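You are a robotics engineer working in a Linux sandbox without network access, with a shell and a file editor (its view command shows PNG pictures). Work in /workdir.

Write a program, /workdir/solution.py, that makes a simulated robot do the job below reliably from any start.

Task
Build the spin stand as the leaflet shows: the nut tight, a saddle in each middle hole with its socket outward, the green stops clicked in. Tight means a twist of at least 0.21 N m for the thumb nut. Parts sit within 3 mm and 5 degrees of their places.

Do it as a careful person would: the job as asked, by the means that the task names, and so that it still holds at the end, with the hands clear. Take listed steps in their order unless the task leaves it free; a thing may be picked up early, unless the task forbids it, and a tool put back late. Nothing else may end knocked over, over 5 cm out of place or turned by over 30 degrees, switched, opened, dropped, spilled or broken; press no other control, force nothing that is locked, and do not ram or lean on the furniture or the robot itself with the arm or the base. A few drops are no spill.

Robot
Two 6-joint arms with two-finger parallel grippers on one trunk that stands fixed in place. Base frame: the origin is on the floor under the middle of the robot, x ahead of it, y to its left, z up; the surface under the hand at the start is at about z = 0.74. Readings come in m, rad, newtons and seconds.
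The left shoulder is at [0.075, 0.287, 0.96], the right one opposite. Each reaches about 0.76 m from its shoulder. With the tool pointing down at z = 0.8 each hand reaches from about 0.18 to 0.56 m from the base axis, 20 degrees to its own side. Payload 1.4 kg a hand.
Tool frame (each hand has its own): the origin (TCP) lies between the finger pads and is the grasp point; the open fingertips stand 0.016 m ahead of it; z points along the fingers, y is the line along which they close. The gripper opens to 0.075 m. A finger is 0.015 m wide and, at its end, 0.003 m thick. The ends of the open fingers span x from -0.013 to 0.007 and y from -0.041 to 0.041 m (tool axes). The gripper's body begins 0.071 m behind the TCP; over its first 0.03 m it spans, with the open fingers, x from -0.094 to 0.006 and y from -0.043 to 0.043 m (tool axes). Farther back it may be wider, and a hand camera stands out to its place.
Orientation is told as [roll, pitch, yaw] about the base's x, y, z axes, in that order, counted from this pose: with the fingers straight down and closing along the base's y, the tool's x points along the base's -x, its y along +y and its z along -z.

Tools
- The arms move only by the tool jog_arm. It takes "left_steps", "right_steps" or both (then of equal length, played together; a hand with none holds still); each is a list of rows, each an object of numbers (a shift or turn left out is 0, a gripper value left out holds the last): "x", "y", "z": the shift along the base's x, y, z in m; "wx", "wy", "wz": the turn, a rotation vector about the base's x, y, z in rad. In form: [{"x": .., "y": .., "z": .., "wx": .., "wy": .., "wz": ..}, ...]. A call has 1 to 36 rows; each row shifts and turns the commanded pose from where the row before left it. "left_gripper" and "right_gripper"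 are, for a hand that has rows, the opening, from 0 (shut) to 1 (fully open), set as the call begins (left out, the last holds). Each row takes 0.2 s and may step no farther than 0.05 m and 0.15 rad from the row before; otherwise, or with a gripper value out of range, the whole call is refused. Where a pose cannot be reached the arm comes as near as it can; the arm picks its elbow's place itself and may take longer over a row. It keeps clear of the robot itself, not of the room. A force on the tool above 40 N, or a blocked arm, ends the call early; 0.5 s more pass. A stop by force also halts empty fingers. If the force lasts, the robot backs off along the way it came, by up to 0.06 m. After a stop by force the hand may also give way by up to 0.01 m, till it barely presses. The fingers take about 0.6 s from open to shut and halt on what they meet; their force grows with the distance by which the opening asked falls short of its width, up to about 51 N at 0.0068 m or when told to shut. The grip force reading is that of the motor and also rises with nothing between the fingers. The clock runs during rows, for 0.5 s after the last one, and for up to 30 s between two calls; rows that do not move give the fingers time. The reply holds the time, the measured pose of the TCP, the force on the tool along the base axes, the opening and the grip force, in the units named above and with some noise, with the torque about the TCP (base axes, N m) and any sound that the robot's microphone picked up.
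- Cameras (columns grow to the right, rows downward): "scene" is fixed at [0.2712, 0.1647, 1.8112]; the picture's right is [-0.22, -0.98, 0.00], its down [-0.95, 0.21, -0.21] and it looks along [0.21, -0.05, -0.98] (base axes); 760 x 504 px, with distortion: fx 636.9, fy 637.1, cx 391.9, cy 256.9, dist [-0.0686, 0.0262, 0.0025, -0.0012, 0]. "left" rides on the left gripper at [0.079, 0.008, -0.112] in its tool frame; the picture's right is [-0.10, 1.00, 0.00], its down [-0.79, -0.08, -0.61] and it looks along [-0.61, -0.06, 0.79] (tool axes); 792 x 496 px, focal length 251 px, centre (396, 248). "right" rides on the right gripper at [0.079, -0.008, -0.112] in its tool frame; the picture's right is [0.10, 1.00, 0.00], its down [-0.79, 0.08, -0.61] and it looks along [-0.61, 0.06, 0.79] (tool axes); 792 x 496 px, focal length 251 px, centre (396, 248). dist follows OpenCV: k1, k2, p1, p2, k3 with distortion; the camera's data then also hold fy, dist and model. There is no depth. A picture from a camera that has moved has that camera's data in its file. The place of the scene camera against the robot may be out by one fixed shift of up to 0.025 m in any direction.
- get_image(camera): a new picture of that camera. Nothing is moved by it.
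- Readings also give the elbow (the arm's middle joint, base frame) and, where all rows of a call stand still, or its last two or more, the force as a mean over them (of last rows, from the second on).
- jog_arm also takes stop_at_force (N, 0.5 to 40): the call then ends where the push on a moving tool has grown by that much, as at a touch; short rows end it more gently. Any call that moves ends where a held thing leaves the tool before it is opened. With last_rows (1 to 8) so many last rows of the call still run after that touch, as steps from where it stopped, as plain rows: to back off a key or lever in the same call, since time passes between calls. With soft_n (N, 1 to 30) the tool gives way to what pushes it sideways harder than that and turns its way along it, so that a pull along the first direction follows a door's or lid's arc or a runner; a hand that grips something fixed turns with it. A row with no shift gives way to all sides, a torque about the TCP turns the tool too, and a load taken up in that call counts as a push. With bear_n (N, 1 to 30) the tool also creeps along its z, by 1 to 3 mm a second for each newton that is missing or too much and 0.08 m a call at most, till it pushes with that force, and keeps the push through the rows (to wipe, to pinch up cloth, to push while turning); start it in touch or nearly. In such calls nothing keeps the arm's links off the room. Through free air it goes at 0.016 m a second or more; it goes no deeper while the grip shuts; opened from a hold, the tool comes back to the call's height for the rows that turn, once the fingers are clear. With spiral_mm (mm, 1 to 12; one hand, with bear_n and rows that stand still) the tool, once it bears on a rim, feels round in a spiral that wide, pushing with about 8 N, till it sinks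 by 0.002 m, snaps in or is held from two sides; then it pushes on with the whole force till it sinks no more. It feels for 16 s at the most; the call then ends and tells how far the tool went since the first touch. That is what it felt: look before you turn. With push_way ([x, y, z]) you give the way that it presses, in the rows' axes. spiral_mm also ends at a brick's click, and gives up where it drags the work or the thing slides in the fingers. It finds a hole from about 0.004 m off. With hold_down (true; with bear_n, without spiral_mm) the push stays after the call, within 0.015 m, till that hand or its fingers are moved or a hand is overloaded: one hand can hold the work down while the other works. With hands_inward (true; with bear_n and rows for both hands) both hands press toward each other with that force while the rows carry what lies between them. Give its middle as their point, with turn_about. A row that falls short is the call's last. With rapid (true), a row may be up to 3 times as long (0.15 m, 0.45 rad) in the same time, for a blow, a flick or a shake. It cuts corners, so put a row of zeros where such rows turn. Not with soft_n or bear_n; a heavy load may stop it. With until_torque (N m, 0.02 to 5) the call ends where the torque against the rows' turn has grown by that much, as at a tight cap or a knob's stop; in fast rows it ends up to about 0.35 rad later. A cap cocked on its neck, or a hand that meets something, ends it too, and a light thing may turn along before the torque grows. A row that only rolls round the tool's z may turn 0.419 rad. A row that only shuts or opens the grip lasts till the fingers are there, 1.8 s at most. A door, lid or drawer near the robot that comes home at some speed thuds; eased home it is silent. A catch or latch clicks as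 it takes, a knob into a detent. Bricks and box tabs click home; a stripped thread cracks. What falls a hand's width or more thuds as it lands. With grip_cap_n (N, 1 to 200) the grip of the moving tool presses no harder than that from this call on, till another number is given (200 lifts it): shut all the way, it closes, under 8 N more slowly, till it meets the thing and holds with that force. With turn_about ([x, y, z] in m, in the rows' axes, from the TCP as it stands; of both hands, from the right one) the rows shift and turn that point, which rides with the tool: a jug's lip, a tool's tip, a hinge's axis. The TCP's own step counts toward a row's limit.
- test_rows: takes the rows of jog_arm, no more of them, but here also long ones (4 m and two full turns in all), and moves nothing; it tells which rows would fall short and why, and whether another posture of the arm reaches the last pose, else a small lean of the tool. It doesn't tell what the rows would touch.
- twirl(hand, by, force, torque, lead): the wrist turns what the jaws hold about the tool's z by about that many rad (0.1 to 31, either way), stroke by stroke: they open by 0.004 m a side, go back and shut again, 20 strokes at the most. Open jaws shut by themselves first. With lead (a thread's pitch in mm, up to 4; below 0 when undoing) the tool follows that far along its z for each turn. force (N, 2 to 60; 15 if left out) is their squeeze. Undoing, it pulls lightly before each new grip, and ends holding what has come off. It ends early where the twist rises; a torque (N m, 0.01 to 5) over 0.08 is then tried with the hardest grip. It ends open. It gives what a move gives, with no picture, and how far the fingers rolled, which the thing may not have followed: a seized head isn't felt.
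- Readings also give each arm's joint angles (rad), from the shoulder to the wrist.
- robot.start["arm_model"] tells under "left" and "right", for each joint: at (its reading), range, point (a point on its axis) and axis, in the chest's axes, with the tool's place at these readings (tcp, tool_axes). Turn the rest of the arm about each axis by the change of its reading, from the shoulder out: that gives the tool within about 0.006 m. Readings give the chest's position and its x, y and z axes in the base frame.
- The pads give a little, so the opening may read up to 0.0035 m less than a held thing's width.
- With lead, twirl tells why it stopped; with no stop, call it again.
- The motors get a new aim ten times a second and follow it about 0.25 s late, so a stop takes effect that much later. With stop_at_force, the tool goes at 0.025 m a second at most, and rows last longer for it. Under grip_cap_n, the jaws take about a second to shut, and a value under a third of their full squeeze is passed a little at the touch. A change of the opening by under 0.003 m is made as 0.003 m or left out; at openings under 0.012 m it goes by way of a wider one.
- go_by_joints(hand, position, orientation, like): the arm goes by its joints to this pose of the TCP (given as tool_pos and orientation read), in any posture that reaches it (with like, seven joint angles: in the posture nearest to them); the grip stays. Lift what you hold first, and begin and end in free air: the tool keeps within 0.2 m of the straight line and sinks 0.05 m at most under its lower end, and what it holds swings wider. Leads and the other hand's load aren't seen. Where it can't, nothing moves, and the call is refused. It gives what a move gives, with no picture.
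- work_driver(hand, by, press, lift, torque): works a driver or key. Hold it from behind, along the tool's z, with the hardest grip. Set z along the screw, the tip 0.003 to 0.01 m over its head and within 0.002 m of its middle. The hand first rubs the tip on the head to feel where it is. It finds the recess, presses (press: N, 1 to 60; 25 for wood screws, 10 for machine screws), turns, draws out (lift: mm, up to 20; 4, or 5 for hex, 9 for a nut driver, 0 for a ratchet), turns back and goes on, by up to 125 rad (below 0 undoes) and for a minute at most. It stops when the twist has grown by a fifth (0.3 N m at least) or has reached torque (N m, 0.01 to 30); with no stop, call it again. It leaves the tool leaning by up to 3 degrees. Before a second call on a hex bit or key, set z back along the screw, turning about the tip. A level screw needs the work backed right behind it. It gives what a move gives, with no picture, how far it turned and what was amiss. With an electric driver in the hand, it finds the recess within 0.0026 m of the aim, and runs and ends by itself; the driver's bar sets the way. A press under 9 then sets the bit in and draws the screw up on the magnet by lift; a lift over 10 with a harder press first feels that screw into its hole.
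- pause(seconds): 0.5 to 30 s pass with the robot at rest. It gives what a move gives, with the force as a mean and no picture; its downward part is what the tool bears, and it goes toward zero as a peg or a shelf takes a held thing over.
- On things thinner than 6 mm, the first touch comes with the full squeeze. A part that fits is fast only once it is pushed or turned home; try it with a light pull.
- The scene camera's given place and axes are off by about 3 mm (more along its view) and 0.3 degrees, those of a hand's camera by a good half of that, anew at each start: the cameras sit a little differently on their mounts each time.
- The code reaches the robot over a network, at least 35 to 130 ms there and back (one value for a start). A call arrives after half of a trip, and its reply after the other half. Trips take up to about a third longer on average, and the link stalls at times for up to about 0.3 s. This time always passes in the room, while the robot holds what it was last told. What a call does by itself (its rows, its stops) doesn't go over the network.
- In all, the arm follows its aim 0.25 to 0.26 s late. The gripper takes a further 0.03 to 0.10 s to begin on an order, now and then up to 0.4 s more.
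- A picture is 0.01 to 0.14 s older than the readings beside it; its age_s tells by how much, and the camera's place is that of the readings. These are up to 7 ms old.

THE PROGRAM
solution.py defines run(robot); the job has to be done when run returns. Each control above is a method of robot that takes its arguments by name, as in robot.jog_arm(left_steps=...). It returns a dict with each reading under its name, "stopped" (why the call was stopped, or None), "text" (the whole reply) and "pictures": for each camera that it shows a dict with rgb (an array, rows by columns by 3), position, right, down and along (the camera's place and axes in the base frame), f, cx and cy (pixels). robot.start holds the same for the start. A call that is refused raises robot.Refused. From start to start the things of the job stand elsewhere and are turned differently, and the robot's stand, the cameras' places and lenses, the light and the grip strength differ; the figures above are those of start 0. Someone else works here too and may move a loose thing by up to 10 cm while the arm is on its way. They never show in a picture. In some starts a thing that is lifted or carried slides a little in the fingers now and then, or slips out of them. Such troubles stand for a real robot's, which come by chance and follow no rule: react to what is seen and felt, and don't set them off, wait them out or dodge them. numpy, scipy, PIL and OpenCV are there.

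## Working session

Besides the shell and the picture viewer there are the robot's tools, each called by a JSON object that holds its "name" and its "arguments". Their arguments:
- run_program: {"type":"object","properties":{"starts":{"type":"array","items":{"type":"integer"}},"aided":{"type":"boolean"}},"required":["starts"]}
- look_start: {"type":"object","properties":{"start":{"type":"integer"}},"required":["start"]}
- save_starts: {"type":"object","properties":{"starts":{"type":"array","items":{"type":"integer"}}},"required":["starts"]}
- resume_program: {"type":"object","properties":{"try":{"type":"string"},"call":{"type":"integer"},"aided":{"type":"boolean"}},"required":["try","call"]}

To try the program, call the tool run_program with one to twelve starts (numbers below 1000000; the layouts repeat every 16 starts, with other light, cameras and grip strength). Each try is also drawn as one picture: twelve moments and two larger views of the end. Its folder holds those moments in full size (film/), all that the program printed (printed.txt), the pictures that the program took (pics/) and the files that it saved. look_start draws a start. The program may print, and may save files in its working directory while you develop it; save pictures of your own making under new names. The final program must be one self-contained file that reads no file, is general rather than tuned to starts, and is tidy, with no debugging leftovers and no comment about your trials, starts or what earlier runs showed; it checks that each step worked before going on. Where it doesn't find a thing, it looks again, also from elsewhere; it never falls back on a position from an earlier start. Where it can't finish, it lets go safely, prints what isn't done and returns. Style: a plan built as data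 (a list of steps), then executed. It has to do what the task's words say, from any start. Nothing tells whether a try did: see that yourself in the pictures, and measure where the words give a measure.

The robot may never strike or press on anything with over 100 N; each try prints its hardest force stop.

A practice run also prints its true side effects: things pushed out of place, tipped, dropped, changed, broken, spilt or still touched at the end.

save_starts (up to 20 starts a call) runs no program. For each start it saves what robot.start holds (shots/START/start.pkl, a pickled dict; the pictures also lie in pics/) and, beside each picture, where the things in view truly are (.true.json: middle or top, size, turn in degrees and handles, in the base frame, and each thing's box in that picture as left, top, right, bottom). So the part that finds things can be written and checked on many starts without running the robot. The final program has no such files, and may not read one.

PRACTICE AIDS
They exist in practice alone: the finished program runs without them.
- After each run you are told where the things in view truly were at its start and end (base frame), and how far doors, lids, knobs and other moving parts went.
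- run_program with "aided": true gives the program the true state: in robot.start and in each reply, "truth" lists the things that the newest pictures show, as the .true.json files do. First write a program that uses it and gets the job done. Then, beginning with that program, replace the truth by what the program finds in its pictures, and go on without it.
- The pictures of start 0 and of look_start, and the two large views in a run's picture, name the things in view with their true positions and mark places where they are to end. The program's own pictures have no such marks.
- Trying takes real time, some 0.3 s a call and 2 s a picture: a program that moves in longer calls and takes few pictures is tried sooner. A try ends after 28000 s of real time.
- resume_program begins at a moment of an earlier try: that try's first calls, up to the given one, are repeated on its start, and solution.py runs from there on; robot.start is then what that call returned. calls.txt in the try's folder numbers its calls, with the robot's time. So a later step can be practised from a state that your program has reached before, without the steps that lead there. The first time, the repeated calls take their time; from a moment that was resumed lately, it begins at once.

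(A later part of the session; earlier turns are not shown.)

```bash
cd /workdir; cat src/f_parts.py src/f_seats.py src/h_hand.py
```

```text
# ---------------------------------------------------------------- the gripper (tool frame, mm)

PAD = np.array([1.0, 0, 9.5]) * MM
FINGER_END = [(7.2, 0, 13.2), (7.2, 2.15, 13.2), (5.7, 0, 14.7), (5.7, 2, 14.7), (-3.3, 0, 14.7), (-3.3, 2, 14.7),
              (-7.7, 0, 12.4), (-7.7, 2, 12.4)]
FINGER_WAIST = [(7.2, 0.7, -13.1), (7.2, 6.9, -13.1), (-29.3, 0.7, -13.1), (-29.3, 3.7, -13.1)]
FINGER_ROOT = [(7.2, 24.35, -55), (7.2, 3, -55), (-42.5, 1.9, -29.4), (-42.5, 5, -29.4), (-64.5, 3, -55),
               (-64.5, 10, -55)]


def gripper_shape(opening):
    """The gripper as its own camera sees it; only the fingers' outer edges are fitted."""
    fingers = [Solid((np.array(piece + FINGER_WAIST) * MM + Y * opening / 2) * (1, side, 1), "black")
               for piece in (FINGER_END, FINGER_ROOT) for side in (-1, 1)]
    wide = opening / 2 / MM + 26
    shape = Shape(fingers + [box(None, (-92, 9), (-wide, wide), (-72, -54)), box(None, (-94, 6), (-46, 46), (-102, -70)),
                             Solid(np.vstack([circle(32, z, 8, (-44, 0)) for z in (-150, -100)]))])
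    x, y, z = shape.edges[:, :2].mean(1).T / MM
    keep = (z > -50) & (x > -45) & ~((x > 6) & (z < 8) & (np.abs(y) - opening / 2 / MM < 2.8))
    shape.edges, shape.ranges = shape.edges[keep], shape.ranges[keep]
    return shape


def gripper_bulk(opening):
    """The gripper with its camera and wrist, as the other hand's obstacle."""
    return Shape(gripper_shape(opening).solids + [box(None, (-20, 104), (-24, 24), (-138, -100)),
                                                  box(None, (-88, 0), (-44, 44), (-250, -140))])


def finger_balls():
    """Balls (x, y, z, radius) that cover a finger, with more to spare away from its end."""
    balls = [(x, y, z, 0) for x, z in ((7, 14.5), (5.5, 16), (1, 16), (-3.3, 16), (-8, 13.5)) for y in (0, 2.8)]
    for z, count in ((9, 4), (4, 5), (-2, 6), (-9, 6), (-17, 6), (-27, 6), (-38, 6), (-50, 6)):
        back = np.interp(z, (-55, 13), (-65, -8))
        radius = np.interp(z, (-55, -13, 13), (9, 4, 1.5))
        for x in np.linspace(7.5 - radius / 2, back + radius / 2, count):
            balls.append((x, radius, z, radius))
            if z < -20 and x > -20:
                balls.append((x, np.interp(z, (-55, -13), (18, 4)), z, radius))
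    return np.array(balls)


FINGER_BALLS = finger_balls()
BODY_BALLS = np.array([(x, y, -80, 23) for x in (-78, -54, -30, -5) for y in (-30, -10, 10, 30)]
                      + [(-44, 0, z, 40) for z in (-110, -140, -170)] + [(10, 0, -122, 12), (35, 0, -122, 12),
                                                                        (60, 0, -122, 12), (86, -6, -121, 21),
                                                                        (86, 6, -121, 21)])
SLIDE_BALLS = np.array([(x, 16, -64, 16) for x in (-82, -62, -42, -22, -2)])


def gripper_balls(opening, chosen=slice(None)):
    """Middles and radii of the balls that cover the gripper, at one or several openings."""
    moving = np.vstack([FINGER_BALLS, SLIDE_BALLS])
    balls = np.vstack([moving, moving * (1, -1, 1, 1), BODY_BALLS]) * MM
    ways = np.repeat([Y / 2, -Y / 2, 0 * Y], [len(moving), len(moving), len(BODY_BALLS)], 0)
    return balls[chosen, :3] + np.multiply.outer(opening, ways[chosen]), balls[chosen, 3]


# ---------------------------------------------------------------- the parts

@dataclass(eq=False)
class Kind:
    """A kind of part.

    poses: how it may lie over a point of the table; yaws: the turns that look different;
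    twin: a pose of nearly the same outline; slack: its freedom in height and tilt as it lies.
    """
    name: str
    colour: str
    shape: Shape
    count: int = 1
    poses: tuple = (np.eye(4),)
    yaws: tuple = (0.0,)
    twin: np.ndarray = None
    slack: tuple = (0.3 * MM, 0.003)

    @property
    def round(self):
        return len(self.yaws) == 1 and self.twin is None


def washer(colour, radius, top, bore, bottom=0.0, sides=32):
    return Shape([lathe(colour, (radius, bottom), (radius, top), sides=sides)], [hole(colour, bore, top)])


def hub_shape():
    arc = [(27.8 * np.cos(angle), 27.8 * np.sin(angle)) for angle in np.linspace(24.8, 65.2, 5) * DEG]
    lug = np.array([(x, y, z) for x, y in arc + [(11.65, 11.65)] for z in (50, 56.2)]
                   + [(max(x, 13.25), max(y, 13.25), 57.8) for x, y in arc + [(0, 0)]]) * MM
    return Shape([lathe("red", (17.6, 0), (17.6, 44)), lathe("red", (27.8, 44), (27.8, 50)),
                  lathe("steel", (3.9, 50), (3.9, 76), (2.9, 77), sides=16)]
                 + [Solid(lug * (x, y, 1), "red") for x in (-1, 1) for y in (-1, 1)])


def arm_shape(colour, bridge):
    """An arm whose notch leaves a bridge between these heights."""
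    return Shape([box(colour, (11.7 * end, 150 * end), (-11, 11), (0, 10)) for end in (-1, 1)]
                 + [box(colour, (-11.7, 11.7), (-11, 11), bridge)],
                 [hole(colour, 4.2, bridge[1])]
                 + [hole(colour, 3.7, 10, (x * end, 0)) for x in (70, 100, 130) for end in (-1, 1)])


def jig_shape():
    """The tray, the rack and the arms' rests, which are screwed down round the base."""
    solids = [box("wood", (5, 115), (-215, -105), (0, 8)), box("wood", (-57, 127), (-280, -244), (0, 12))]
    solids += [Solid(np.vstack([circle(radius, z, 8, (x, y)) for z in heights]))
               for x in (25, 95) for y in (-125, -195) for radius, heights in ((12, (8, 18)), (4, (18, 23)))]
    for side in (-1, 1):
        solids.append(box("wood", (162, 178), (59 * side, 277 * side), (0, 4)))
        solids += [box("wood", (150, 190), (y * side - 6, y * side + 6), (0, 12)) for y in (53, 283)]
    return Shape(solids)


def raised(height):
    return pose(Z * height * MM)


def steps_of(degrees, span):
    return tuple(np.arange(0, span, degrees) * DEG)


HALF_TURN = flat_pose((0, 0, 0), np.pi)
ON_TRAY = (raised(18), raised(0))
ON_RESTS = dict(poses=(raised(6),), yaws=steps_of(3, 180), slack=(6 * MM, 0.04))
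SADDLE_LEG = 9.5

BASE = Kind("base", "blue", Shape([
    lathe("blue", (73.5, 0), (74.66, 2.55), (74.66, 14.5), (73.06, 16.1), (30, 19), sides=64),
    lathe("blue", (30, 19), (20, 28)), lathe("blue", (20, 28), (20, 30)), lathe("steel", (6, 30), (6, 82.5), (4.4, 84.1), sides=20)]))
JIG = Kind("jig", "wood", jig_shape())
LEAFLET = Kind("leaflet", "white", Shape([
    Solid(np.array([(x + thick, y, x + 5) for x in (0, 210) for y in (-210, 210) for thick in (0, 2)]) * MM, "white"),
    Solid(np.array([(x, y, z) for x, z in ((3, 0), (3, 4), (210, 0), (210, 211)) for y in (-208, 208)]) * MM)]),
    yaws=tuple(np.arange(-30, 31, 4) * DEG), slack=(1 * MM, 0.01))
RING = Kind("bearing ring", "steel", washer("steel", 17.6, 4.5, 6.4), 2, ON_TRAY)
CAGE = Kind("ball cage", "brass", Shape([lathe("brass", (18.1, 2), (18.1, 4)), lathe(None, (13, 0), (13, 2), sides=8)],
                                        [hole("brass", 6.4, 4)]), 1, ON_TRAY)
DISC = Kind("clamp disc", "white", washer("white", 20, 3.8, 4.2), 1, ON_TRAY)
HUB = Kind("red hub", "red", hub_shape(), twin=flat_pose((0, 0, 0), 45 * DEG))
SILVER_ARM = Kind("silver arm", "steel", arm_shape("steel", (0, 5)), **ON_RESTS)
BLACK_ARM = Kind("black arm", "black", arm_shape("black", (5, 10)), **ON_RESTS)
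NUT = Kind("thumb nut", "black", washer("black", 15.5, 12.5, 4.1))
SADDLE = Kind("saddle", "yellow", Shape(
    [box("yellow", (-21.85, 21.85), (-15.9, 15.9), (SADDLE_LEG, 18.7))]
    + [box("yellow", (-21.85, 21.85), (11.7 * side, 15.9 * side), (0, SADDLE_LEG)) for side in (-1, 1)],
    [hole("yellow", 3.9, 18.7, (13, 0))]), 4, yaws=steps_of(10, 180), twin=HALF_TURN)
PEG = Kind("green stop", "green", Shape([lathe("green", (7.9, 8.2), (7.9, 29.3), sides=20),
                                         lathe("steel", (2.2, 0), (3.55, 1.4), (3.55, 8.2), sides=16)]), 4,
           (pose((-18.75 * MM, 0, 7.9 * MM), turn(Y * np.pi / 2)),), steps_of(15, 180),
           pose((0, 0, 37.5 * MM), turn(Y * np.pi)))
PARTS = (HUB, SILVER_ARM, BLACK_ARM, SADDLE, PEG, DISC, RING, CAGE, NUT)


@dataclass(eq=False)
class Thing:
    kind: Kind
    frame: np.ndarray
    mounted: bool = False

    @property
    def place(self):
        return self.frame[:3, 3]

    @property
    def middle(self):
        return carry(self.frame, self.kind.shape.middle)


@dataclass
class Seat:
    """Where a kind belongs: at one of some poses on a carrier. It engages from travel above them."""
    kind: Kind
    carriers: tuple
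    poses: np.ndarray
    travel: float


def any_yaw(x, height, degrees=10):
    return flat_pose(np.array([x, 0, height]) * MM, np.array(steps_of(degrees, 360)))


LOWER_RING_SEAT = Seat(RING, (BASE,), any_yaw(0, 30), 54 * MM)
CAGE_SEAT = Seat(CAGE, (BASE,), any_yaw(0, 34), 48 * MM)
UPPER_RING_SEAT = Seat(RING, (BASE,), any_yaw(0, 40), 44 * MM)
HUB_SEAT = Seat(HUB, (BASE,), any_yaw(0, 44), 40 * MM)
SILVER_SEAT = Seat(SILVER_ARM, (HUB,), any_yaw(0, 50, 90), 27 * MM)
BLACK_SEAT = Seat(BLACK_ARM, (SILVER_ARM,), any_yaw(0, 0, 90)[1::2], 22 * MM)
DISC_SEAT = Seat(DISC, (HUB,), any_yaw(0, 60), 17 * MM)
NUT_SEAT = Seat(NUT, (HUB,), any_yaw(0, 74), 3 * MM)
SADDLE_SEAT = Seat(SADDLE, (SILVER_ARM, BLACK_ARM),
                   flat_pose(np.array([[100, 0, 10 - SADDLE_LEG], [-100, 0, 10 - SADDLE_LEG]]) * MM, np.array([0, np.pi])),
                   SADDLE_LEG * MM)
PEG_SEAT = Seat(PEG, (SADDLE,), any_yaw(13, 12.5), 6.2 * MM)


# ---------------------------------------------------------------- one arm

ROW_KEYS = ("x", "y", "z", "wx", "wy", "wz")
FULL_OPENING = 0.075
RUN_UP = np.array([0.006, 0.01, 0.01, 0.025, 0.025, 0.025])
SLOW = 0.1


def paced(side, path, speed):
    """Joint aims, one for each row, along a path of joint angles, starting and ending gently."""
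    path = np.asarray(path)
    fine = np.concatenate([np.linspace(a, b, 10, endpoint=False) for a, b in zip(path, path[1:])] + [path[-1:]])
    poses = forward(side, fine)
    steps = step_between(poses[:-1], poses[1:])
    effort = np.max([length(steps[:, :3]) / 0.045, length(steps[:, 3:]) / 0.135,
                     np.abs(np.diff(fine, axis=0)).max(-1) / 0.16], 0) / speed
    way = np.r_[0, np.cumsum(effort + 1e-9)]
    for count in itertools.count(1):
        rates = np.minimum(np.minimum(np.arange(1, count + 1), np.arange(count, 0, -1)) / 3, 1)
        if rates.sum() >= way[-1]:
            marks = np.cumsum(rates) / rates.sum() * way[-1]
            return np.stack([np.interp(marks, way, column) for column in fine.T], -1)


class Hand:
    """An arm with its gripper and camera. Poses are true ones, in the frame of the map.

    aim is where the joints should come to rest, on average, if nothing is in the tool's way.
    """

    def __init__(self, robot, side):
        self.robot, self.side, self.outward = robot, side, 1 if side == "left" else -1
        self.read(robot.start)
        self.errors = ArmErrors(side, inverse(read_tool(robot.start, side)) @ View(robot.start["pictures"][side]).told)
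        self.aim = self.joints
        self.load = self.held = self.width = None
        self.parked = self.busy = False

    def read(self, reply):
        self.reply = reply
        self.joints = solve_joints(self.side, read_tool(reply, self.side))
        self.opening = reply[self.side + "_opening"]
        self.force = np.array(reply.get(self.side + "_mean force", reply[self.side + "_force"]))

    @property
    def tool(self):
        return self.errors.tool(self.joints)

    @property
    def aimed(self):
        return self.errors.tool(self.aim)

    def joints_for(self, tool):
        return within_range(self.errors.joints(tool))

    def play(self, aims, opening=None, **options):
        """Sends joint aims as rows."""
        if opening is not None:
            options[self.side + "_gripper"] = float(np.clip(opening / FULL_OPENING, 0, 1))
        poses = forward(self.side, np.vstack([self.aim, aims]))
        rows = [dict(zip(ROW_KEYS, map(float, step))) for step in step_between(poses[:-1], poses[1:])]
        self.parked = False
        for first in range(0, len(rows), 36):
            self.read(self.robot.jog_arm(**{self.side + "_steps": rows[first:first + 36]}, **options))
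            if self.reply["stopped"]:
                self.aim = self.joints
                raise Trouble(f"the {self.side} arm was stopped: {self.reply['stopped']}")
        self.aim = np.array(aims[-1])

    def set_opening(self, opening):
        self.play([self.aim], opening)

    def follow(self, path, speed, opening=None):
        self.play(paced(self.side, [self.aim, *path], speed), opening)

    def glide_to(self, tool, speed=SLOW):
        """Moves the aim along a straight line."""
        step = step_between(self.aimed, tool)
        count = int(length(step[:3]) / (10 * MM)) + 1
        self.follow(self.joints_for(nudged(self.aimed, np.outer(np.arange(1, count + 1) / count, step))), speed)

    def rise(self, height):
        self.glide_to(shifted(self.aimed, height * Z), 3 * SLOW)

    def sink_to(self, tool):
        """Comes down onto a pose after a short run-up, so that friction always acts alike."""
        goal = self.joints_for(tool)
        rise = self.joints_for(shifted(tool, 10 * MM * Z)) - goal
        start = within_range(goal + np.where(rise < -0.002, -1, 1) * np.maximum(np.abs(rise), RUN_UP))
        self.play(np.vstack([paced(self.side, [self.aim, start], 3 * SLOW), start, paced(self.side, [start, goal], SLOW)]))

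    def learn_aim(self, share):
        """Takes in where the joints have come to rest in free air."""
        self.aim = self.aim + share * (self.joints - self.aim)

    def picture(self):
        """A new view, in which the hand's own gripper is masked."""
        view = View(self.robot.get_image(camera=self.side)["pictures"][self.side], self.side)
        self.joints = self.errors.joints_of(view)
        view.gripper = gripper_shape(self.opening)
        tool = view.told @ inverse(self.errors.eye)
        for solid in view.gripper.solids:
            corners = np.clip(view.pixels(carry(tool, solid.corners)), -3000, 3000).astype(np.int32)
            cv2.fillConvexPoly(view.hidden, cv2.convexHull(corners), 1)
        view.hidden = cv2.dilate(view.hidden, np.ones((5, 5), np.uint8))
        return view

    def find_eye(self, views):
        """Finds how the camera truly sits on the gripper, from the fingers in its views."""
        steps = []
        for view in views:
            own = view.unmasked()
            own.pose = self.errors.told_eye
            fit = fit_shape([own], view.gripper, np.eye(4), spread(2 * MM, 0.002))
            steps.append(step_between(np.eye(4), fit.frame))
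        self.errors.eye = inverse(nudged(np.eye(4), np.median(steps, 0))) @ self.errors.told_eye
```

```bash
cd /workdir; cat src/i_planning.py
```

```text
# ---------------------------------------------------------------- ways to take a thing

@dataclass
class Pinches:
    """Where the pads may hold a kind: rows of point (3), closing axis (3), width and cost.

    give is how much higher they still hold it; rolls are slants at which it comes round in them.
    Pinches that cost ROUGH or more serve only to put the thing down elsewhere.
    """
    rows: list
    give: float
    rolls: tuple = (0,)


ROUGH = 5


def all_round(height, width, degrees=10):
    return [(0, 0, height, np.cos(angle), np.sin(angle), 0, width, 0) for angle in steps_of(degrees, 180)]


ARM_PINCHES = Pinches([(x * end, 0, 7.5, 0, 1, 0, 22, cost) for end in (-1, 1) for x, cost in (
    (38, 0), (50, 0.4), (22, ROUGH), (70, ROUGH + 2))], 6.5, (0, -7, 7, -14, 14, -20, 20, -26, 26))
PINCHES = {
    RING: Pinches(all_round(4.5, 36), 3.5), CAGE: Pinches(all_round(5, 36), 2.5), DISC: Pinches(all_round(4.2, 40), 3.5),
    HUB: Pinches(all_round(49, 55.6), 3), NUT: Pinches(all_round(9, 31), 4),
    SILVER_ARM: ARM_PINCHES, BLACK_ARM: ARM_PINCHES,
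    SADDLE: Pinches([(0, 0, 11, 0, 1, 0, 31.8, 0), (0, 0, 16, 1, 0, 0, 43.7, 1.5)], 5, (0, -8, 8)),
    PEG: Pinches(all_round(20, 15.8, 12) + [(0, 0, 14.6, 0, 0, 1, 29.3, ROUGH)], 3.5),
}
TURNING_PINCHES = Pinches([(x * end, 0, 7.5, 0, 1, 0, 22, cost) for end in (-1, 1) for x, cost in (
    (138, 0), (100, 0.2), (55, 0.4))], 3)


class Grips:
    """Tool poses that take a thing as it lies, and how it would then lie in the tool's frame."""

    def __init__(self, thing, pinches, rough):
        rows = np.array([row for row in pinches.rows if rough or row[7] < ROUGH], float)
        rows = rows[np.abs(rows[:, 3:6] @ thing.frame[2, :3]) < 0.62]
        skews = (0, -12, 12, -24, 24, -35, 35) if rough else (0,)
        row, sign, lean, roll, skew = (values.ravel() for values in np.meshgrid(
            np.arange(len(rows)), (-1, 1), np.arange(-40, 53, 4) * DEG, np.array(pinches.rolls) * DEG, np.array(skews) * DEG))
        points, axes = carry(thing.frame, rows[row, :3] * MM), sign[:, None] * rows[row, 3:6] @ thing.frame[:3, :3].T
        yaw, slant = np.arctan2(-axes[:, 0], axes[:, 1]), np.arcsin(axes[:, 2])
        self.tools, square = (pose(points - turned @ PAD, turned) for turned in (
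            tool_axes(yaw + skew, lean, slant + roll), tool_axes(yaw, lean, slant)))
        self.held = inverse(square) @ thing.frame
        self.width = rows[row, 6] * MM
        self.give = pinches.give * MM - self.width / 2 * np.abs(np.sin(roll))
        self.cost = (rows[row, 7] + ((lean - 8 * DEG) / (40 * DEG)) ** 2 + (slant / (20 * DEG)) ** 2
                     + (roll / (18 * DEG)) ** 2 + (skew / (15 * DEG)) ** 2)


# ---------------------------------------------------------------- planning among the things

TRUNK = Shape([box(None, (-100, 125), (-400, 400), (400, 970))])
COLUMN = np.array([8, 20, 40, 70, 100, 130]) * MM
SPARE = 0.7 * MM
TURNS = tuple(np.array([0, -30, 30, -60, 60, -90, 90, -120, 120, -150, 150, 180]) * DEG)


@dataclass
class Move:
    """A way to take a thing and to set it down, after turning the rotor by turn."""
    hand: Hand
    thing: Thing
    tool: np.ndarray = None
    opening: float = None
    width: float = None
    held: np.ndarray = None
    turn: float = 0.0
    cost: float = 0.0


def posture_cost(hand, tools):
    room = joint_room(hand.errors.joints(tools))
    return np.where(room > 0.04, (np.maximum(0.3 - room, 0) / 0.2) ** 2, np.inf)


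def seat_cost(hand, tools, seats):
    """The cost of setting a thing down: best with the camera well above it, and the fingers steep."""
    sight = unit((tools @ hand.errors.eye)[..., :3, 3] - seats[..., :3, 3])
    return (posture_cost(hand, tools) + (np.arccos(np.clip(sight[..., 2], -1, 1)) / (55 * DEG)) ** 4
            + (np.arccos(np.clip(-tools[..., 2, 2], -1, 1)) / (60 * DEG)) ** 4)


def distances(points, obstacles):
    """How far points are from the table and the obstacles."""
    result = points[..., 2] - TABLE
    for shape, frame in obstacles:
        result = np.minimum(result, shape.distance(frame, points))
    return result


def gripper_clearance(tools, opening, obstacles):
    middles, radii = gripper_balls(opening)
    return (distances(carry(tools, middles), obstacles) - radii).min(-1)


def outer_balls(count=36):
    """The indices of some of the gripper's balls that lie far apart, the fingertips first."""
    middles = gripper_balls(0.04)[0]
    chosen = list(np.flatnonzero((middles[:, 2] > 13 * MM) & (np.abs(middles[:, 1]) > 0.021) & (np.abs(middles[:, 0] - MM) > 4 * MM)))
    while len(chosen) < count:
        chosen.append(length(middles[:, None] - middles[chosen]).min(-1).argmax())
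    return chosen


OUTER_BALLS = outer_balls()


def may_clear(tools, openings, obstacles, most):
    """A quick first check of many tool poses: whether rising by most might set them free."""
    middles, radii = gripper_balls(openings, OUTER_BALLS)
    return (distances(carry(tools, middles), obstacles) - radii).min(-1, initial=1) + most > SPARE


def rise_to_clear(tool, opening, obstacles, most):
    """How far a tool pose has to rise to be free, with a free way up from it; None if it can't."""
    middles, radii = gripper_balls(opening)
    points = carry(tool, middles)
    room = distances(points, obstacles) - radii
    if room.min() + most < SPARE:
        return None
    rises, near = np.arange(0, max(most, 0) + 1e-6, 0.5 * MM), room < most + SPARE
    free = (distances(points[near] + np.outer(rises, Z)[:, None], obstacles) - radii[near] >= SPARE).all(-1)
    if not free.any():
        return None
    rise = rises[free.argmax()]
    column = shifted(tool, np.outer(rise + COLUMN, Z))
    return rise if gripper_clearance(column, opening, obstacles).min() > 0.5 * SPARE else None


def reaches_above(hand, tool, height):
    return joint_room(hand.errors.joints(shifted(tool, height * Z))) > 0.02


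class World:
    """The things on the table, and plans for moving among them."""

    def __init__(self, hands):
        self.hands, self.things = hands, []

    def all(self, kind, mounted=None):
        return [thing for thing in self.things if thing.kind is kind and mounted in (None, thing.mounted)]

    @property
    def axis(self):
        return self.all(BASE)[0].place

    @property
    def rotor(self):
        return [thing for thing in self.things if thing.mounted]

    def spin(self, angle):
        """The motion of the rotor as it turns by an angle."""
        return flat_pose(self.axis, angle) @ pose(-self.axis)

    def turn_rotor(self, angle):
        for thing in self.rotor:
            thing.frame = self.spin(angle) @ thing.frame

    def free_seats(self, seat):
        """The carriers, with the poses on them, that no part has taken yet."""
        carriers = [thing for thing in self.things if thing.kind in seat.carriers and (thing.mounted or thing.kind is BASE)]
        return [(carrier, local) for carrier in carriers for local in seat.poses
                if all(length(thing.place - carry(carrier.frame, local[:3, 3])) > 6 * MM for thing in self.all(seat.kind, True))]

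    def shapes(self, *without, turn=0.0):
        """Shape and frame of all that stands on the table."""
        spin = self.spin(turn) if turn else np.eye(4)
        return [(thing.kind.shape, spin @ thing.frame if thing.mounted else thing.frame) for thing in self.things
                if thing not in without and all(thing is not hand.load for hand in self.hands)]

    def obstacles(self, hand, *without, turn=0.0):
        others = [(gripper_bulk(other.opening), other.tool) for other in self.hands if other is not hand and other.busy]
        return self.shapes(*without, turn=turn) + others + [(TRUNK, np.eye(4))]

    def path_clearance(self, hand, path, opening, obstacles):
        """The least clearance of the gripper, its load and the forearm along a path of joint angles."""
        joints = np.vstack([np.linspace(a, b, int(np.abs(b - a).max() / 0.04) + 2) for a, b in zip(path, path[1:])])
        middles, radii = gripper_balls(opening)
        if hand.load:
            edges = hand.load.kind.shape.edges
            load = carry(hand.held, edges[::len(edges) // 100 + 1, 0])
            middles, radii = np.vstack([middles, load]), np.r_[radii, np.zeros(len(load))]
        places = link_frames(hand.side, joints + hand.errors.values[5:])[0]
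        forearm = np.stack([places[:, 3] + part * (places[:, 2] - places[:, 3]) for part in (0, 0.2, 0.4)], 1)
        points = np.concatenate([carry(hand.errors.tool(joints), middles), forearm], 1)
        room = distances(points, obstacles) - np.r_[radii, np.full(3, 0.04)]
        return min(room.min(), joint_room(joints).min() + 0.02)

    def route(self, hand, tool, opening):
        """Joint angles that lead to a pose: straight up, across as low as is safe, and straight down."""
        obstacles, start, best = self.obstacles(hand), hand.aimed, (0, None)
        for extra in (0, 0.02, 0.045, 0.07, 0.1, 0.13, 0.17, 0.22):
            level = min(start[2, 3], tool[2, 3]) + extra
            up, down = (hand.joints_for(shifted(end, np.outer(np.linspace(0, max(level - end[2, 3], 0), 5), Z)))
                        for end in (start, tool))
            room = self.path_clearance(hand, [up[-1], down[-1]], max(opening, hand.opening), obstacles)
            if room > best[0]:
                best = room, np.vstack([up[1:], down[::-1]])
            if room > 12 * MM:
                break
        if best[1] is None:
            raise Trouble(f"no free way for the {hand.side} hand")
        return best[1]

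    def take(self, hand, thing, grips, index, turn):
        """The grip of that index, opened and raised as far as it has to be; None if it isn't free."""
        obstacles = self.obstacles(hand, turn=turn)
        for play in (12 * MM, 6 * MM, 22 * MM):
            opening = min(grips.width[index] + play, FULL_OPENING)
            rise = rise_to_clear(grips.tools[index], opening, obstacles, grips.give[index])
            if rise is not None:
                tool = shifted(grips.tools[index], rise * Z)
                held = shifted(grips.held[index], -rise * tool[2, :3])
                move = Move(hand, thing, tool, opening, grips.width[index], held, turn)
                return move if reaches_above(hand, tool, 0.03) else None
        return None

    def gap(self, hand, thing, held, width, seat, travel, turn=0.0):
        """How far above its seat a held thing has to be let go; None if it can't be brought there."""
        tool = seat @ inverse(held)
        if not reaches_above(hand, tool, travel + 10 * MM):
            return None
        obstacles = self.obstacles(hand, thing, turn=turn)
        gaps = [rise_to_clear(tool, opening, obstacles, 5 * MM) for opening in (width - 1 * MM, width + 7 * MM)]
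        return None if None in gaps else max(gaps)

    def plan(self, thing, seats, travel, turns=(0.0,), costs=0.0, rough=False):
        """The best move that takes a thing to one of the seats, which turn with the rotor unless rough."""
        grips, best = Grips(thing, PINCHES[thing.kind], rough), Move(None, thing, cost=np.inf)
        for hand in self.hands:
            prices = grips.cost + posture_cost(hand, grips.tools)
            usable = np.argsort(prices)[:np.isfinite(prices).sum()]
            still = self.obstacles(hand, thing, *self.rotor)
            usable = usable[may_clear(grips.tools[usable], grips.width[usable] + 6 * MM, still, grips.give[usable])][:600]
            for turn in turns:
                extra = 0.0 if turn == 0 else 1.5 + abs(turn) / 2
                obstacles, places = self.obstacles(hand, thing, turn=turn), seats if rough else self.spin(turn) @ seats
                chosen = usable[extra + prices[usable] + np.min(costs) < best.cost - 0.3]
                chosen = chosen[may_clear(grips.tools[chosen], grips.width[chosen] + 6 * MM, obstacles, grips.give[chosen])][:250]
                tools = places @ inverse(grips.held[chosen])[:, None]
                totals = extra + prices[chosen, None] + costs + seat_cost(hand, tools, places)
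                order = np.argsort(totals, None)[:min(1500, (totals < best.cost).sum())]
                grip, seat = np.unravel_index(order, totals.shape)
                free = may_clear(tools[grip, seat], grips.width[chosen[grip]] + 7 * MM, obstacles, 5 * MM)
                moves, checks = {}, 0
                for row, column in zip(grip[free], seat[free]):
                    if row not in moves:
                        moves[row] = self.take(hand, thing, grips, chosen[row], turn)
                    move = moves[row]
                    if move and self.gap(hand, thing, move.held, move.width, places[column], travel, turn) is not None:
                        best, move.cost = move, totals[row, column]
                    checks += move is not None
                    if best is move or checks + len(moves) > 60:
                        break
        return best

    def spots(self, thing, lying):
        """Poses on the bare table at which a thing would lie well clear of all others."""
        places = np.array([(x, y, TABLE) for x in np.arange(0.27, 0.62, 0.03) for y in np.arange(-0.54, 0.55, 0.03)])
        yaws = np.array(steps_of(20, 360) if len(thing.kind.yaws) > 1 else steps_of(60, 360))
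        frames = (flat_pose(places[:, None], yaws) @ lying).reshape(-1, 4, 4)
        points = carry(frames, thing.kind.shape.inside(thing.kind.colour)[::3] / 0.65 - thing.kind.shape.middle * 0.54)
        room = np.min([shape.distance(frame, points) for shape, frame in self.shapes(thing)], (0, 2))
        room = np.minimum(room, np.minimum(length(points[..., :2] - self.axis[:2]).min(-1) - self.sweep(), points[..., 0].min(-1) - 0.22))
        return frames[room > 20 * MM], (np.maximum(60 * MM - room, 0)[room > 20 * MM] / (30 * MM)) ** 2

    def sweep(self):
        """The radius within which the rotor may stand in the way."""
        return 0.15 if self.all(SILVER_ARM, True) else 0.07

    def plan_aside(self, thing, seats, turns):
        """A move that lays a thing where it can be taken well to one of the seats: move, spots and their costs."""
        lying = thing.kind.poses[-1]
        spots, costs = self.spots(thing, lying)
        grips = Grips(Thing(thing.kind, lying), PINCHES[thing.kind], False)
        places = np.concatenate([self.spin(turn) @ seats[::len(seats) // 40 + 1] for turn in turns[:5]])
        onward = np.full(len(spots), np.inf)
        for hand in self.hands:
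            chosen = np.argsort(grips.cost)[:600:3]
            prices = grips.cost[chosen] + seat_cost(hand, places @ inverse(grips.held[chosen])[:, None], places).min(-1)
            for index in np.argsort(prices)[:40:4]:
                onward = np.minimum(onward, prices[index] + posture_cost(hand, spots @ inverse(grips.held[chosen[index]])))
        best = np.argsort(costs + 2 * onward)[:600:2]
        spots, costs = spots[best], (costs + 2 * onward)[best]
        return self.plan(thing, spots, 10 * MM, turns, costs, rough=True), spots, costs

    def choose_seat(self, hand, seats, travel, costs=0.0):
        """For a held thing: the seats that it can be brought to, best first, with their gaps."""
        totals = costs + seat_cost(hand, seats @ inverse(hand.held), seats)
        for index in np.argsort(totals)[:min(300, np.isfinite(totals).sum())]:
            gap = self.gap(hand, hand.load, hand.held, hand.width, seats[index], travel)
            if gap is not None:
                yield index, gap

    def plan_turn(self, angle):
        """A grip on the rotor with which it can be turned by an angle."""
        arms = self.all(SILVER_ARM, True) + self.all(BLACK_ARM, True)
        spins = self.spin(np.linspace(0, angle, int(abs(angle) / 0.15) + 2))
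        options = []
        for thing in arms or self.all(HUB, True):
            grips = Grips(thing, TURNING_PINCHES if arms else PINCHES[HUB], False)
            for hand in self.hands:
                costs = grips.cost + posture_cost(hand, spins[:, None] @ grips.tools).max(0)
                options += [(costs[index], hand, thing, grips, index) for index in np.flatnonzero(np.isfinite(costs))]
        for _, hand, thing, grips, index in sorted(options, key=lambda option: option[0])[:200]:
            move = self.take(hand, thing, grips, index, 0.0)
            still = self.obstacles(hand, *self.rotor)
            if move and gripper_clearance(spins @ move.tool, move.opening, still).min() > 5 * MM \
                    and reaches_above(hand, spins[-1] @ move.tool, 0.03):
                return move
        return None
```

```bash
cd /workdir; cat src/j_eyes.py src/k_builder.py; cat dev/harness.py
```

```text
# ---------------------------------------------------------------- looking and moving about

# Place, yaw, lean and roll of the left hand; the right one's are mirrored.
PARK = ((0.2, 0.5, 0.98), 0.6, 0.0, 0.0)
LOOKOUTS = (((0.37, 0.10, 0.91), -0.3, 0.0, 0.0), ((0.37, 0.36, 0.91), 0.3, 0.0, 0.15),
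            ((0.55, 0.38, 0.90), 0.1, 0.4, -0.2), ((0.56, 0.16, 0.90), 0.2, 0.45, 0.1),
            ((0.47, 0.01, 0.91), -0.9, 0.35, 0.0))
GOOD_FIT = 0.3


def station(hand, place, yaw, lean, roll):
    return pose(np.multiply(place, (1, hand.outward, 1)), tool_axes(yaw * hand.outward, lean, roll * hand.outward))


def held_doubt(hand, tool, shift, spin):
    """The covariance of a held thing that may have slid between the pads and turned about them."""
    lever = carry(tool, PAD) - carry(tool, hand.held[:3, 3])
    return spread((shift, 0.3 * MM, shift), (0.02, spin, 0.02), lever, tool[:3, :3])


class Observer:
    """Moves the hands through free air, and keeps the world's model true to their pictures."""

    def __init__(self, robot):
        self.robot = robot
        self.hands = [Hand(robot, side) for side in ("left", "right")]
        self.world, self.map = World(self.hands), None

    def go(self, hand, tool, opening):
        for other in self.hands:
            if other is not hand and not other.busy:
                self.park(other)
        hand.follow(self.world.route(hand, tool, opening), 0.6 if hand.load else 1.0, None if hand.load else opening)
        hand.learn_aim(1.0)

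    def park(self, hand):
        if not hand.parked:
            hand.follow(self.world.route(hand, station(hand, *PARK), hand.opening), 1.0)
            hand.parked = True

    def look(self, hand):
        view = hand.picture()
        self.map.place(view, hand.errors)
        view.tool = view.pose @ inverse(hand.errors.eye)
        return view

    def scene(self):
        for hand in self.hands:
            self.park(hand)
        return View(self.robot.get_image(camera="scene")["pictures"]["scene"])

    def survey(self):
        """Maps the table, finds how the cameras sit on the grippers, and finds the things."""
        views = [self.scene()]
        self.map = SpeckleMap(views[0])
        for hand in self.hands:
            own = []
            for lookout, opening in zip(LOOKOUTS, itertools.cycle((FULL_OPENING, 0.035))):
                self.go(hand, station(hand, *lookout), opening)
                own.append(self.look(hand))
            hand.find_eye(own)
            views += [view for view in own if view.hits]
        self.map.refine(views, {hand.side: hand.errors for hand in self.hands})
        self.add_things(views, (BASE,))
        self.world.things.append(Thing(JIG, find_jig(views, self.world.all(BASE)[0].frame).frame))
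        self.add_things(views, (LEAFLET,) + PARTS)

    def add_things(self, views, kinds):
        for kind in kinds:
            missing = kind.count - len(self.world.all(kind))
            if missing:
                self.world.things += [Thing(kind, fit.frame) for fit in search(views, kind, missing, self.world.shapes())]

    def in_front(self, hand, view, *without):
        """All that may hide a thing in a hand's view, apart from that hand's gripper."""
        load = [(hand.load.kind.shape, view.tool @ hand.held)] if hand.load and hand.load not in without else []
        return self.world.obstacles(hand, *without) + load

    def refit_lying(self, hand, view, thing):
        """Updates a loose thing from a view; tells whether it was seen near its place."""
        fit = fit_lying([view], thing.kind, thing.frame, self.in_front(hand, view, thing), 2 * MM, 0.06)
        if fit.quality > GOOD_FIT:
            thing.frame = fit.frame
        return fit.quality > GOOD_FIT

    def fit_held(self, hand, view, shift, spin):
        others = self.in_front(hand, view, hand.load) + [(view.gripper, view.tool)]
        return fit_shape([view.unmasked()], hand.load.kind.shape, view.tool @ hand.held,
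                         held_doubt(hand, view.tool, shift, spin), others)

    def refit_held(self, hand, view):
        """Where the load is in a view. If it has slid in the fingers, its grip is updated."""
        wide = self.fit_held(hand, view, 4 * MM, 0.15)
        close = self.fit_held(hand, view, 0.6 * MM, 0.015)
        if wide.quality > 1.25 * close.quality:
            close, hand.held = wide, inverse(view.tool) @ wide.frame
        return close.frame

    def refit_carrier(self, hand, view, carrier):
        """Where the base or a part of the rotor is in a view. The rotor's turn is updated."""
        others, lever = self.in_front(hand, view, carrier), self.world.axis + 0.08 * Z - carrier.place
        if carrier.kind is BASE:
            return fit_shape([view], BASE.shape, carrier.frame, spread((MM, MM, 0.2 * MM), 0.001), others).frame
        for spin in (0.15, 0.02):
            fit = fit_shape([view], carrier.kind.shape, carrier.frame,
                            spread((0.5 * MM, 0.5 * MM, 0.3 * MM), (0.004, 0.004, spin), lever), others)
            self.world.turn_rotor(wrap(yaw_of(fit.frame) - yaw_of(carrier.frame)))
        return fit.frame

    def align(self, hand, find_goal, point, samples):
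        """Brings the aim onto the tool pose that find_goal tells from a view, and gives that pose.

        The arm jitters, so it comes down some times. point is what has to be exact, in the tool's frame.
        """
        for count in range(1, samples + 5):
            view = self.look(hand)
            goal = hand.tool @ inverse(view.tool) @ find_goal(view)
            miss = step_between(hand.aimed @ pose(point), goal @ pose(point))
            if count > samples and length(miss[:2]) < 1.2 * MM / samples and length(miss[3:]) < 0.02:
                break
            hand.sink_to(shifted(goal, (count == 1) * 3 * MM * Z))
            hand.learn_aim(max(1 / count, 0.3))
        return goal


# ---------------------------------------------------------------- building

HOVER = 5 * MM


class Builder(Observer):
    """The skills that the plan's steps name."""

    def take(self, move):
        """Comes down round a thing and shuts the fingers on it."""
        hand, thing = move.hand, move.thing
        grip = inverse(thing.frame) @ move.tool
        top = carry(thing.frame, thing.kind.shape.corners)[:, 2].max()
        hover = np.clip(top + 16 * MM - move.tool[2, 3], 8 * MM, 25 * MM) * Z

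        def goal(view):
            if not self.refit_lying(hand, view, thing):
                raise Trouble(f"the {thing.kind.name} is not where it was")
            return shifted(thing.frame @ grip, hover)

        self.go(hand, shifted(move.tool, 0.08 * Z), move.opening)
        hand.glide_to(shifted(self.align(hand, goal, PAD, 2), -hover))
        hand.set_opening(0)
        view = self.look(hand)
        pads = view.tool @ pose(PAD)
        off = step_between(np.eye(4), inverse(pads) @ thing.frame @ inverse(move.held) @ pose(PAD))
        hand.held = nudged(pose(PAD), off * (1, 0, 1, 0, 1, 0)) @ pose(-PAD) @ move.held
        hand.load, hand.width = thing, move.width
        hand.rise(25 * MM)

    def set_down(self, hand, carrier, local, travel, gap):
        thing = hand.load
        above = (travel + HOVER) * Z

        def goal(view):
            held = inverse(view.tool) @ self.refit_held(hand, view)
            return shifted(self.refit_carrier(hand, view, carrier) @ local, above) @ inverse(held)

        self.go(hand, shifted(carrier.frame @ local, above + 10 * MM * Z) @ inverse(hand.held), hand.opening)
        over = self.align(hand, goal, hand.held[:3, 3], 3)
        for depth in (min(6 * MM, travel - gap), travel - gap):
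            hand.glide_to(shifted(over, -(HOVER + depth) * Z), SLOW / 2 if depth < 7 * MM else SLOW)
            view = self.look(hand)
            self.miss(view.tool @ pose(hand.held[:3, 3]), goal(view) @ pose(hand.held[:3, 3]), above)
        hand.set_opening(hand.width + 7 * MM)
        hand.load, thing.frame, thing.mounted = None, carrier.frame @ local, True
        hand.rise(25 * MM)
        view = self.look(hand)
        fit_shape([view], thing.kind.shape, thing.frame, spread((0.3 * MM, 0.3 * MM, 3 * MM), (0.03, 0.03, 0.0 if thing.kind.round else 0.1)),
                  self.in_front(hand, view, thing))

    def miss(self, a, b, above):
        return step_between(shifted(b, -above), a)

    def mount(self, seat):
        free = self.world.free_seats(seat)
        frames = np.array([carrier.frame @ local for carrier, local in free])
        move = min((self.world.plan(thing, frames, seat.travel) for thing in self.world.all(seat.kind, False)),
                   key=lambda move: move.cost)
        self.take(move)
        index, gap = next(self.world.choose_seat(move.hand, frames, seat.travel))
        self.set_down(move.hand, *free[index], seat.travel, gap)


PLAN = [
    ("look over the table", Builder.survey),
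    ("the lower bearing ring", Builder.mount, LOWER_RING_SEAT),
    ("the ball cage", Builder.mount, CAGE_SEAT),
    ("the upper bearing ring", Builder.mount, UPPER_RING_SEAT),
    ("the hub", Builder.mount, HUB_SEAT),
    ("the silver arm", Builder.mount, SILVER_SEAT),
    ("the black arm", Builder.mount, BLACK_SEAT),
    ("the clamp disc", Builder.mount, DISC_SEAT),
]
"""Development only: runs lib with tracing, checkpoints and resuming."""
import os,sys; sys.path.insert(0,'/workdir/dev')
from rec import *
import lib,traceback,functools,io,json
from lib import *
np.set_printoptions(precision=1,suppress=True,linewidth=200,floatmode='fixed')
KINDS={k.name:k for k in (BASE,JIG,LEAFLET)+PARTS}
class P(pickle.Pickler):
    def persistent_id(s,o):
        if isinstance(o,Kind): return ('k',o.name)
        if isinstance(o,Rec): return ('r',)
class U(pickle.Unpickler):
    robot=None
    def persistent_load(s,p): return KINDS[p[1]] if p[0]=='k' else s.robot
def save(B,name):
    for h in B.hands: h.reply=strip(h.reply)
    with open(name,'wb') as f: P(f).dump(B)
def load(name,robot=None):
    u=U(open(name,'rb')); u.robot=robot; return u.load()
G={'depth':0,'rec':None,'out':None,'pics':0}
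def say(*a):
    if G['out']: print(f"{G['rec'].n:4d}"+' '*G['depth'],*a,file=G['out'],flush=True)
def describe(T):
    z=T[:3,2]; y=T[:3,1]; yaw=np.arctan2(-y[0],y[1]); h=np.array([np.cos(yaw),np.sin(yaw),0])
    return f'{(T[:3,3]-TABLE*Z)*1e3} y{yaw/DEG:.0f} l{np.arctan2(z@h,-z[2])/DEG:.0f} r{np.arcsin(y[2])/DEG:.0f}'
def st(s): return f'{s[:3]*1e3}mm {s[3:]/DEG}deg'
def brief(a):
    if isinstance(a,Hand): return a.side
    if isinstance(a,Thing): return f'{a.kind.name}@{((a.place-TABLE*Z)*1e3).round().astype(int)}'
    if isinstance(a,Seat): return a.kind.name
    if isinstance(a,Move): return f'[{a.hand.side} {brief(a.thing)} {describe(a.tool)} open{a.opening*1e3:.0f} turn{a.turn/DEG:.0f} c{a.cost:.1f}]' if a.hand else '[none]'
    if isinstance(a,np.ndarray): return describe(a) if a.shape==(4,4) else st(a) if a.shape==(6,) else str(a*1e3) if a.shape==(3,) else f'arr{a.shape}'
    if isinstance(a,(float,np.floating)): return f'{a:.4g}'
    if isinstance(a,(bool,np.bool_,int,str)): return str(a)
    return '.'
def trace(cls,name,result=True):
    f=getattr(cls,name)
    @functools.wraps(f)
    def g(s,*a,**k):
        say(name,*[brief(x) for x in a]); G['depth']+=1
        try:
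            r=f(s,*a,**k)
            if result and r is not None: say('->',brief(r))
            return r
        except Trouble as e: say('TROUBLE',e); raise
        finally: G['depth']-=1
    setattr(cls,name,g)
def install():
    names={id(k.shape):k.name for k in KINDS.values()}
    f0=lib.fit_shape
    def fit(views,shape,frame,doubt,others=()):
        r=f0(views,shape,frame,doubt,others)
        if len(views)==1 and hasattr(views[0],'call') and id(shape) in names and not G.get('quiet'):
            who=sys._getframe(1).f_code.co_name
            say(f'  fit {who} {names[id(shape)]} q{r.quality:.2f} n{r.points} d{st(step_between(frame,r.frame))}')
            G['rec'].note(kind=names[id(shape)],call=views[0].call,start=frame,frame=r.frame,quality=r.quality,who=who,doubt=doubt)
        return r
    lib.fit_shape=fit
    l0=Observer.look
    def look(s,hand):
        v=l0(s,hand); v.call=G['rec'].n
        say(f'look {hand.side} hits {v.hits}/{len(v.marks)} sd{np.sqrt(np.trace(v.doubt[:3,:3]))*1e3:.2f} tool {describe(v.tool)} vs model {(v.tool-hand.tool)[:3,3]*1e3}')
        G['rec'].note(view=v.call,pose=v.pose,tool=v.tool,tone=v.table_tone,opening=hand.opening,held=hand.held if hand.load else None,load=hand.load.kind.name if hand.load else None,
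                      things=[(t.kind.name,t.frame,t.mounted) for t in s.world.things if t is not hand.load],side=hand.side)
        return v
    Observer.look=look
    p0=Hand.play
    def play(s,aims,opening=None,**k):
        try: return p0(s,aims,opening,**k)
        finally:
            say(f'  {sys._getframe(2).f_code.co_name}.{sys._getframe(1).f_code.co_name} {s.side[0]} rows{len(aims)} trail{(s.tool-s.aimed)[:3,3]*1e3} F{s.force} Tz{s.reply[s.side+"_torque"][2]:.2f} open{s.opening*1e3:.1f}',
                *[f'{k}={v}' for k,v in s.reply.items() if k in('stopped','sound') and v],*[l for l in s.reply['text'].split('\n') if 'sound' in l or 'hear' in l])
    Hand.play=play
    for cls in (Observer,Builder):
        for n,f in list(vars(cls).items()):
            if callable(f) and not n.startswith('_') and n not in QUIET: trace(cls,n)
    for n in ('plan','plan_turn'): trace(World,n)
QUIET=('look','in_front','fit_held','refit_held','refit_carrier','refit_lying','park','scene','add_things')
def begin(robot,resume=None):
    rec=Rec(robot); G['rec']=rec; G['out']=open('trace.txt','w'); install()
    if resume: B=load(f'/workdir/runs/{resume[0]}/state_{resume[1]}.pkl',rec); rec.n=B.call
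    else: B=Builder(rec)
    return B
def checkpoint(B,name):
    B.call=G['rec'].n; save(B,f'state_{name}.pkl'); say(f'=== state {name} at call {B.call} cpu {time.process_time():.0f}')
def steps(B,first=0,last=99):
    for i,(name,skill,*args) in list(enumerate(PLAN))[first:last+1]:
        say('=== step',i,name); getattr(B,skill.__name__)(*args); checkpoint(B,i)
def guarded(B,f):
    try: f()
    except Exception: say(traceback.format_exc()); print(traceback.format_exc()[-600:]); checkpoint(B,'error')
```

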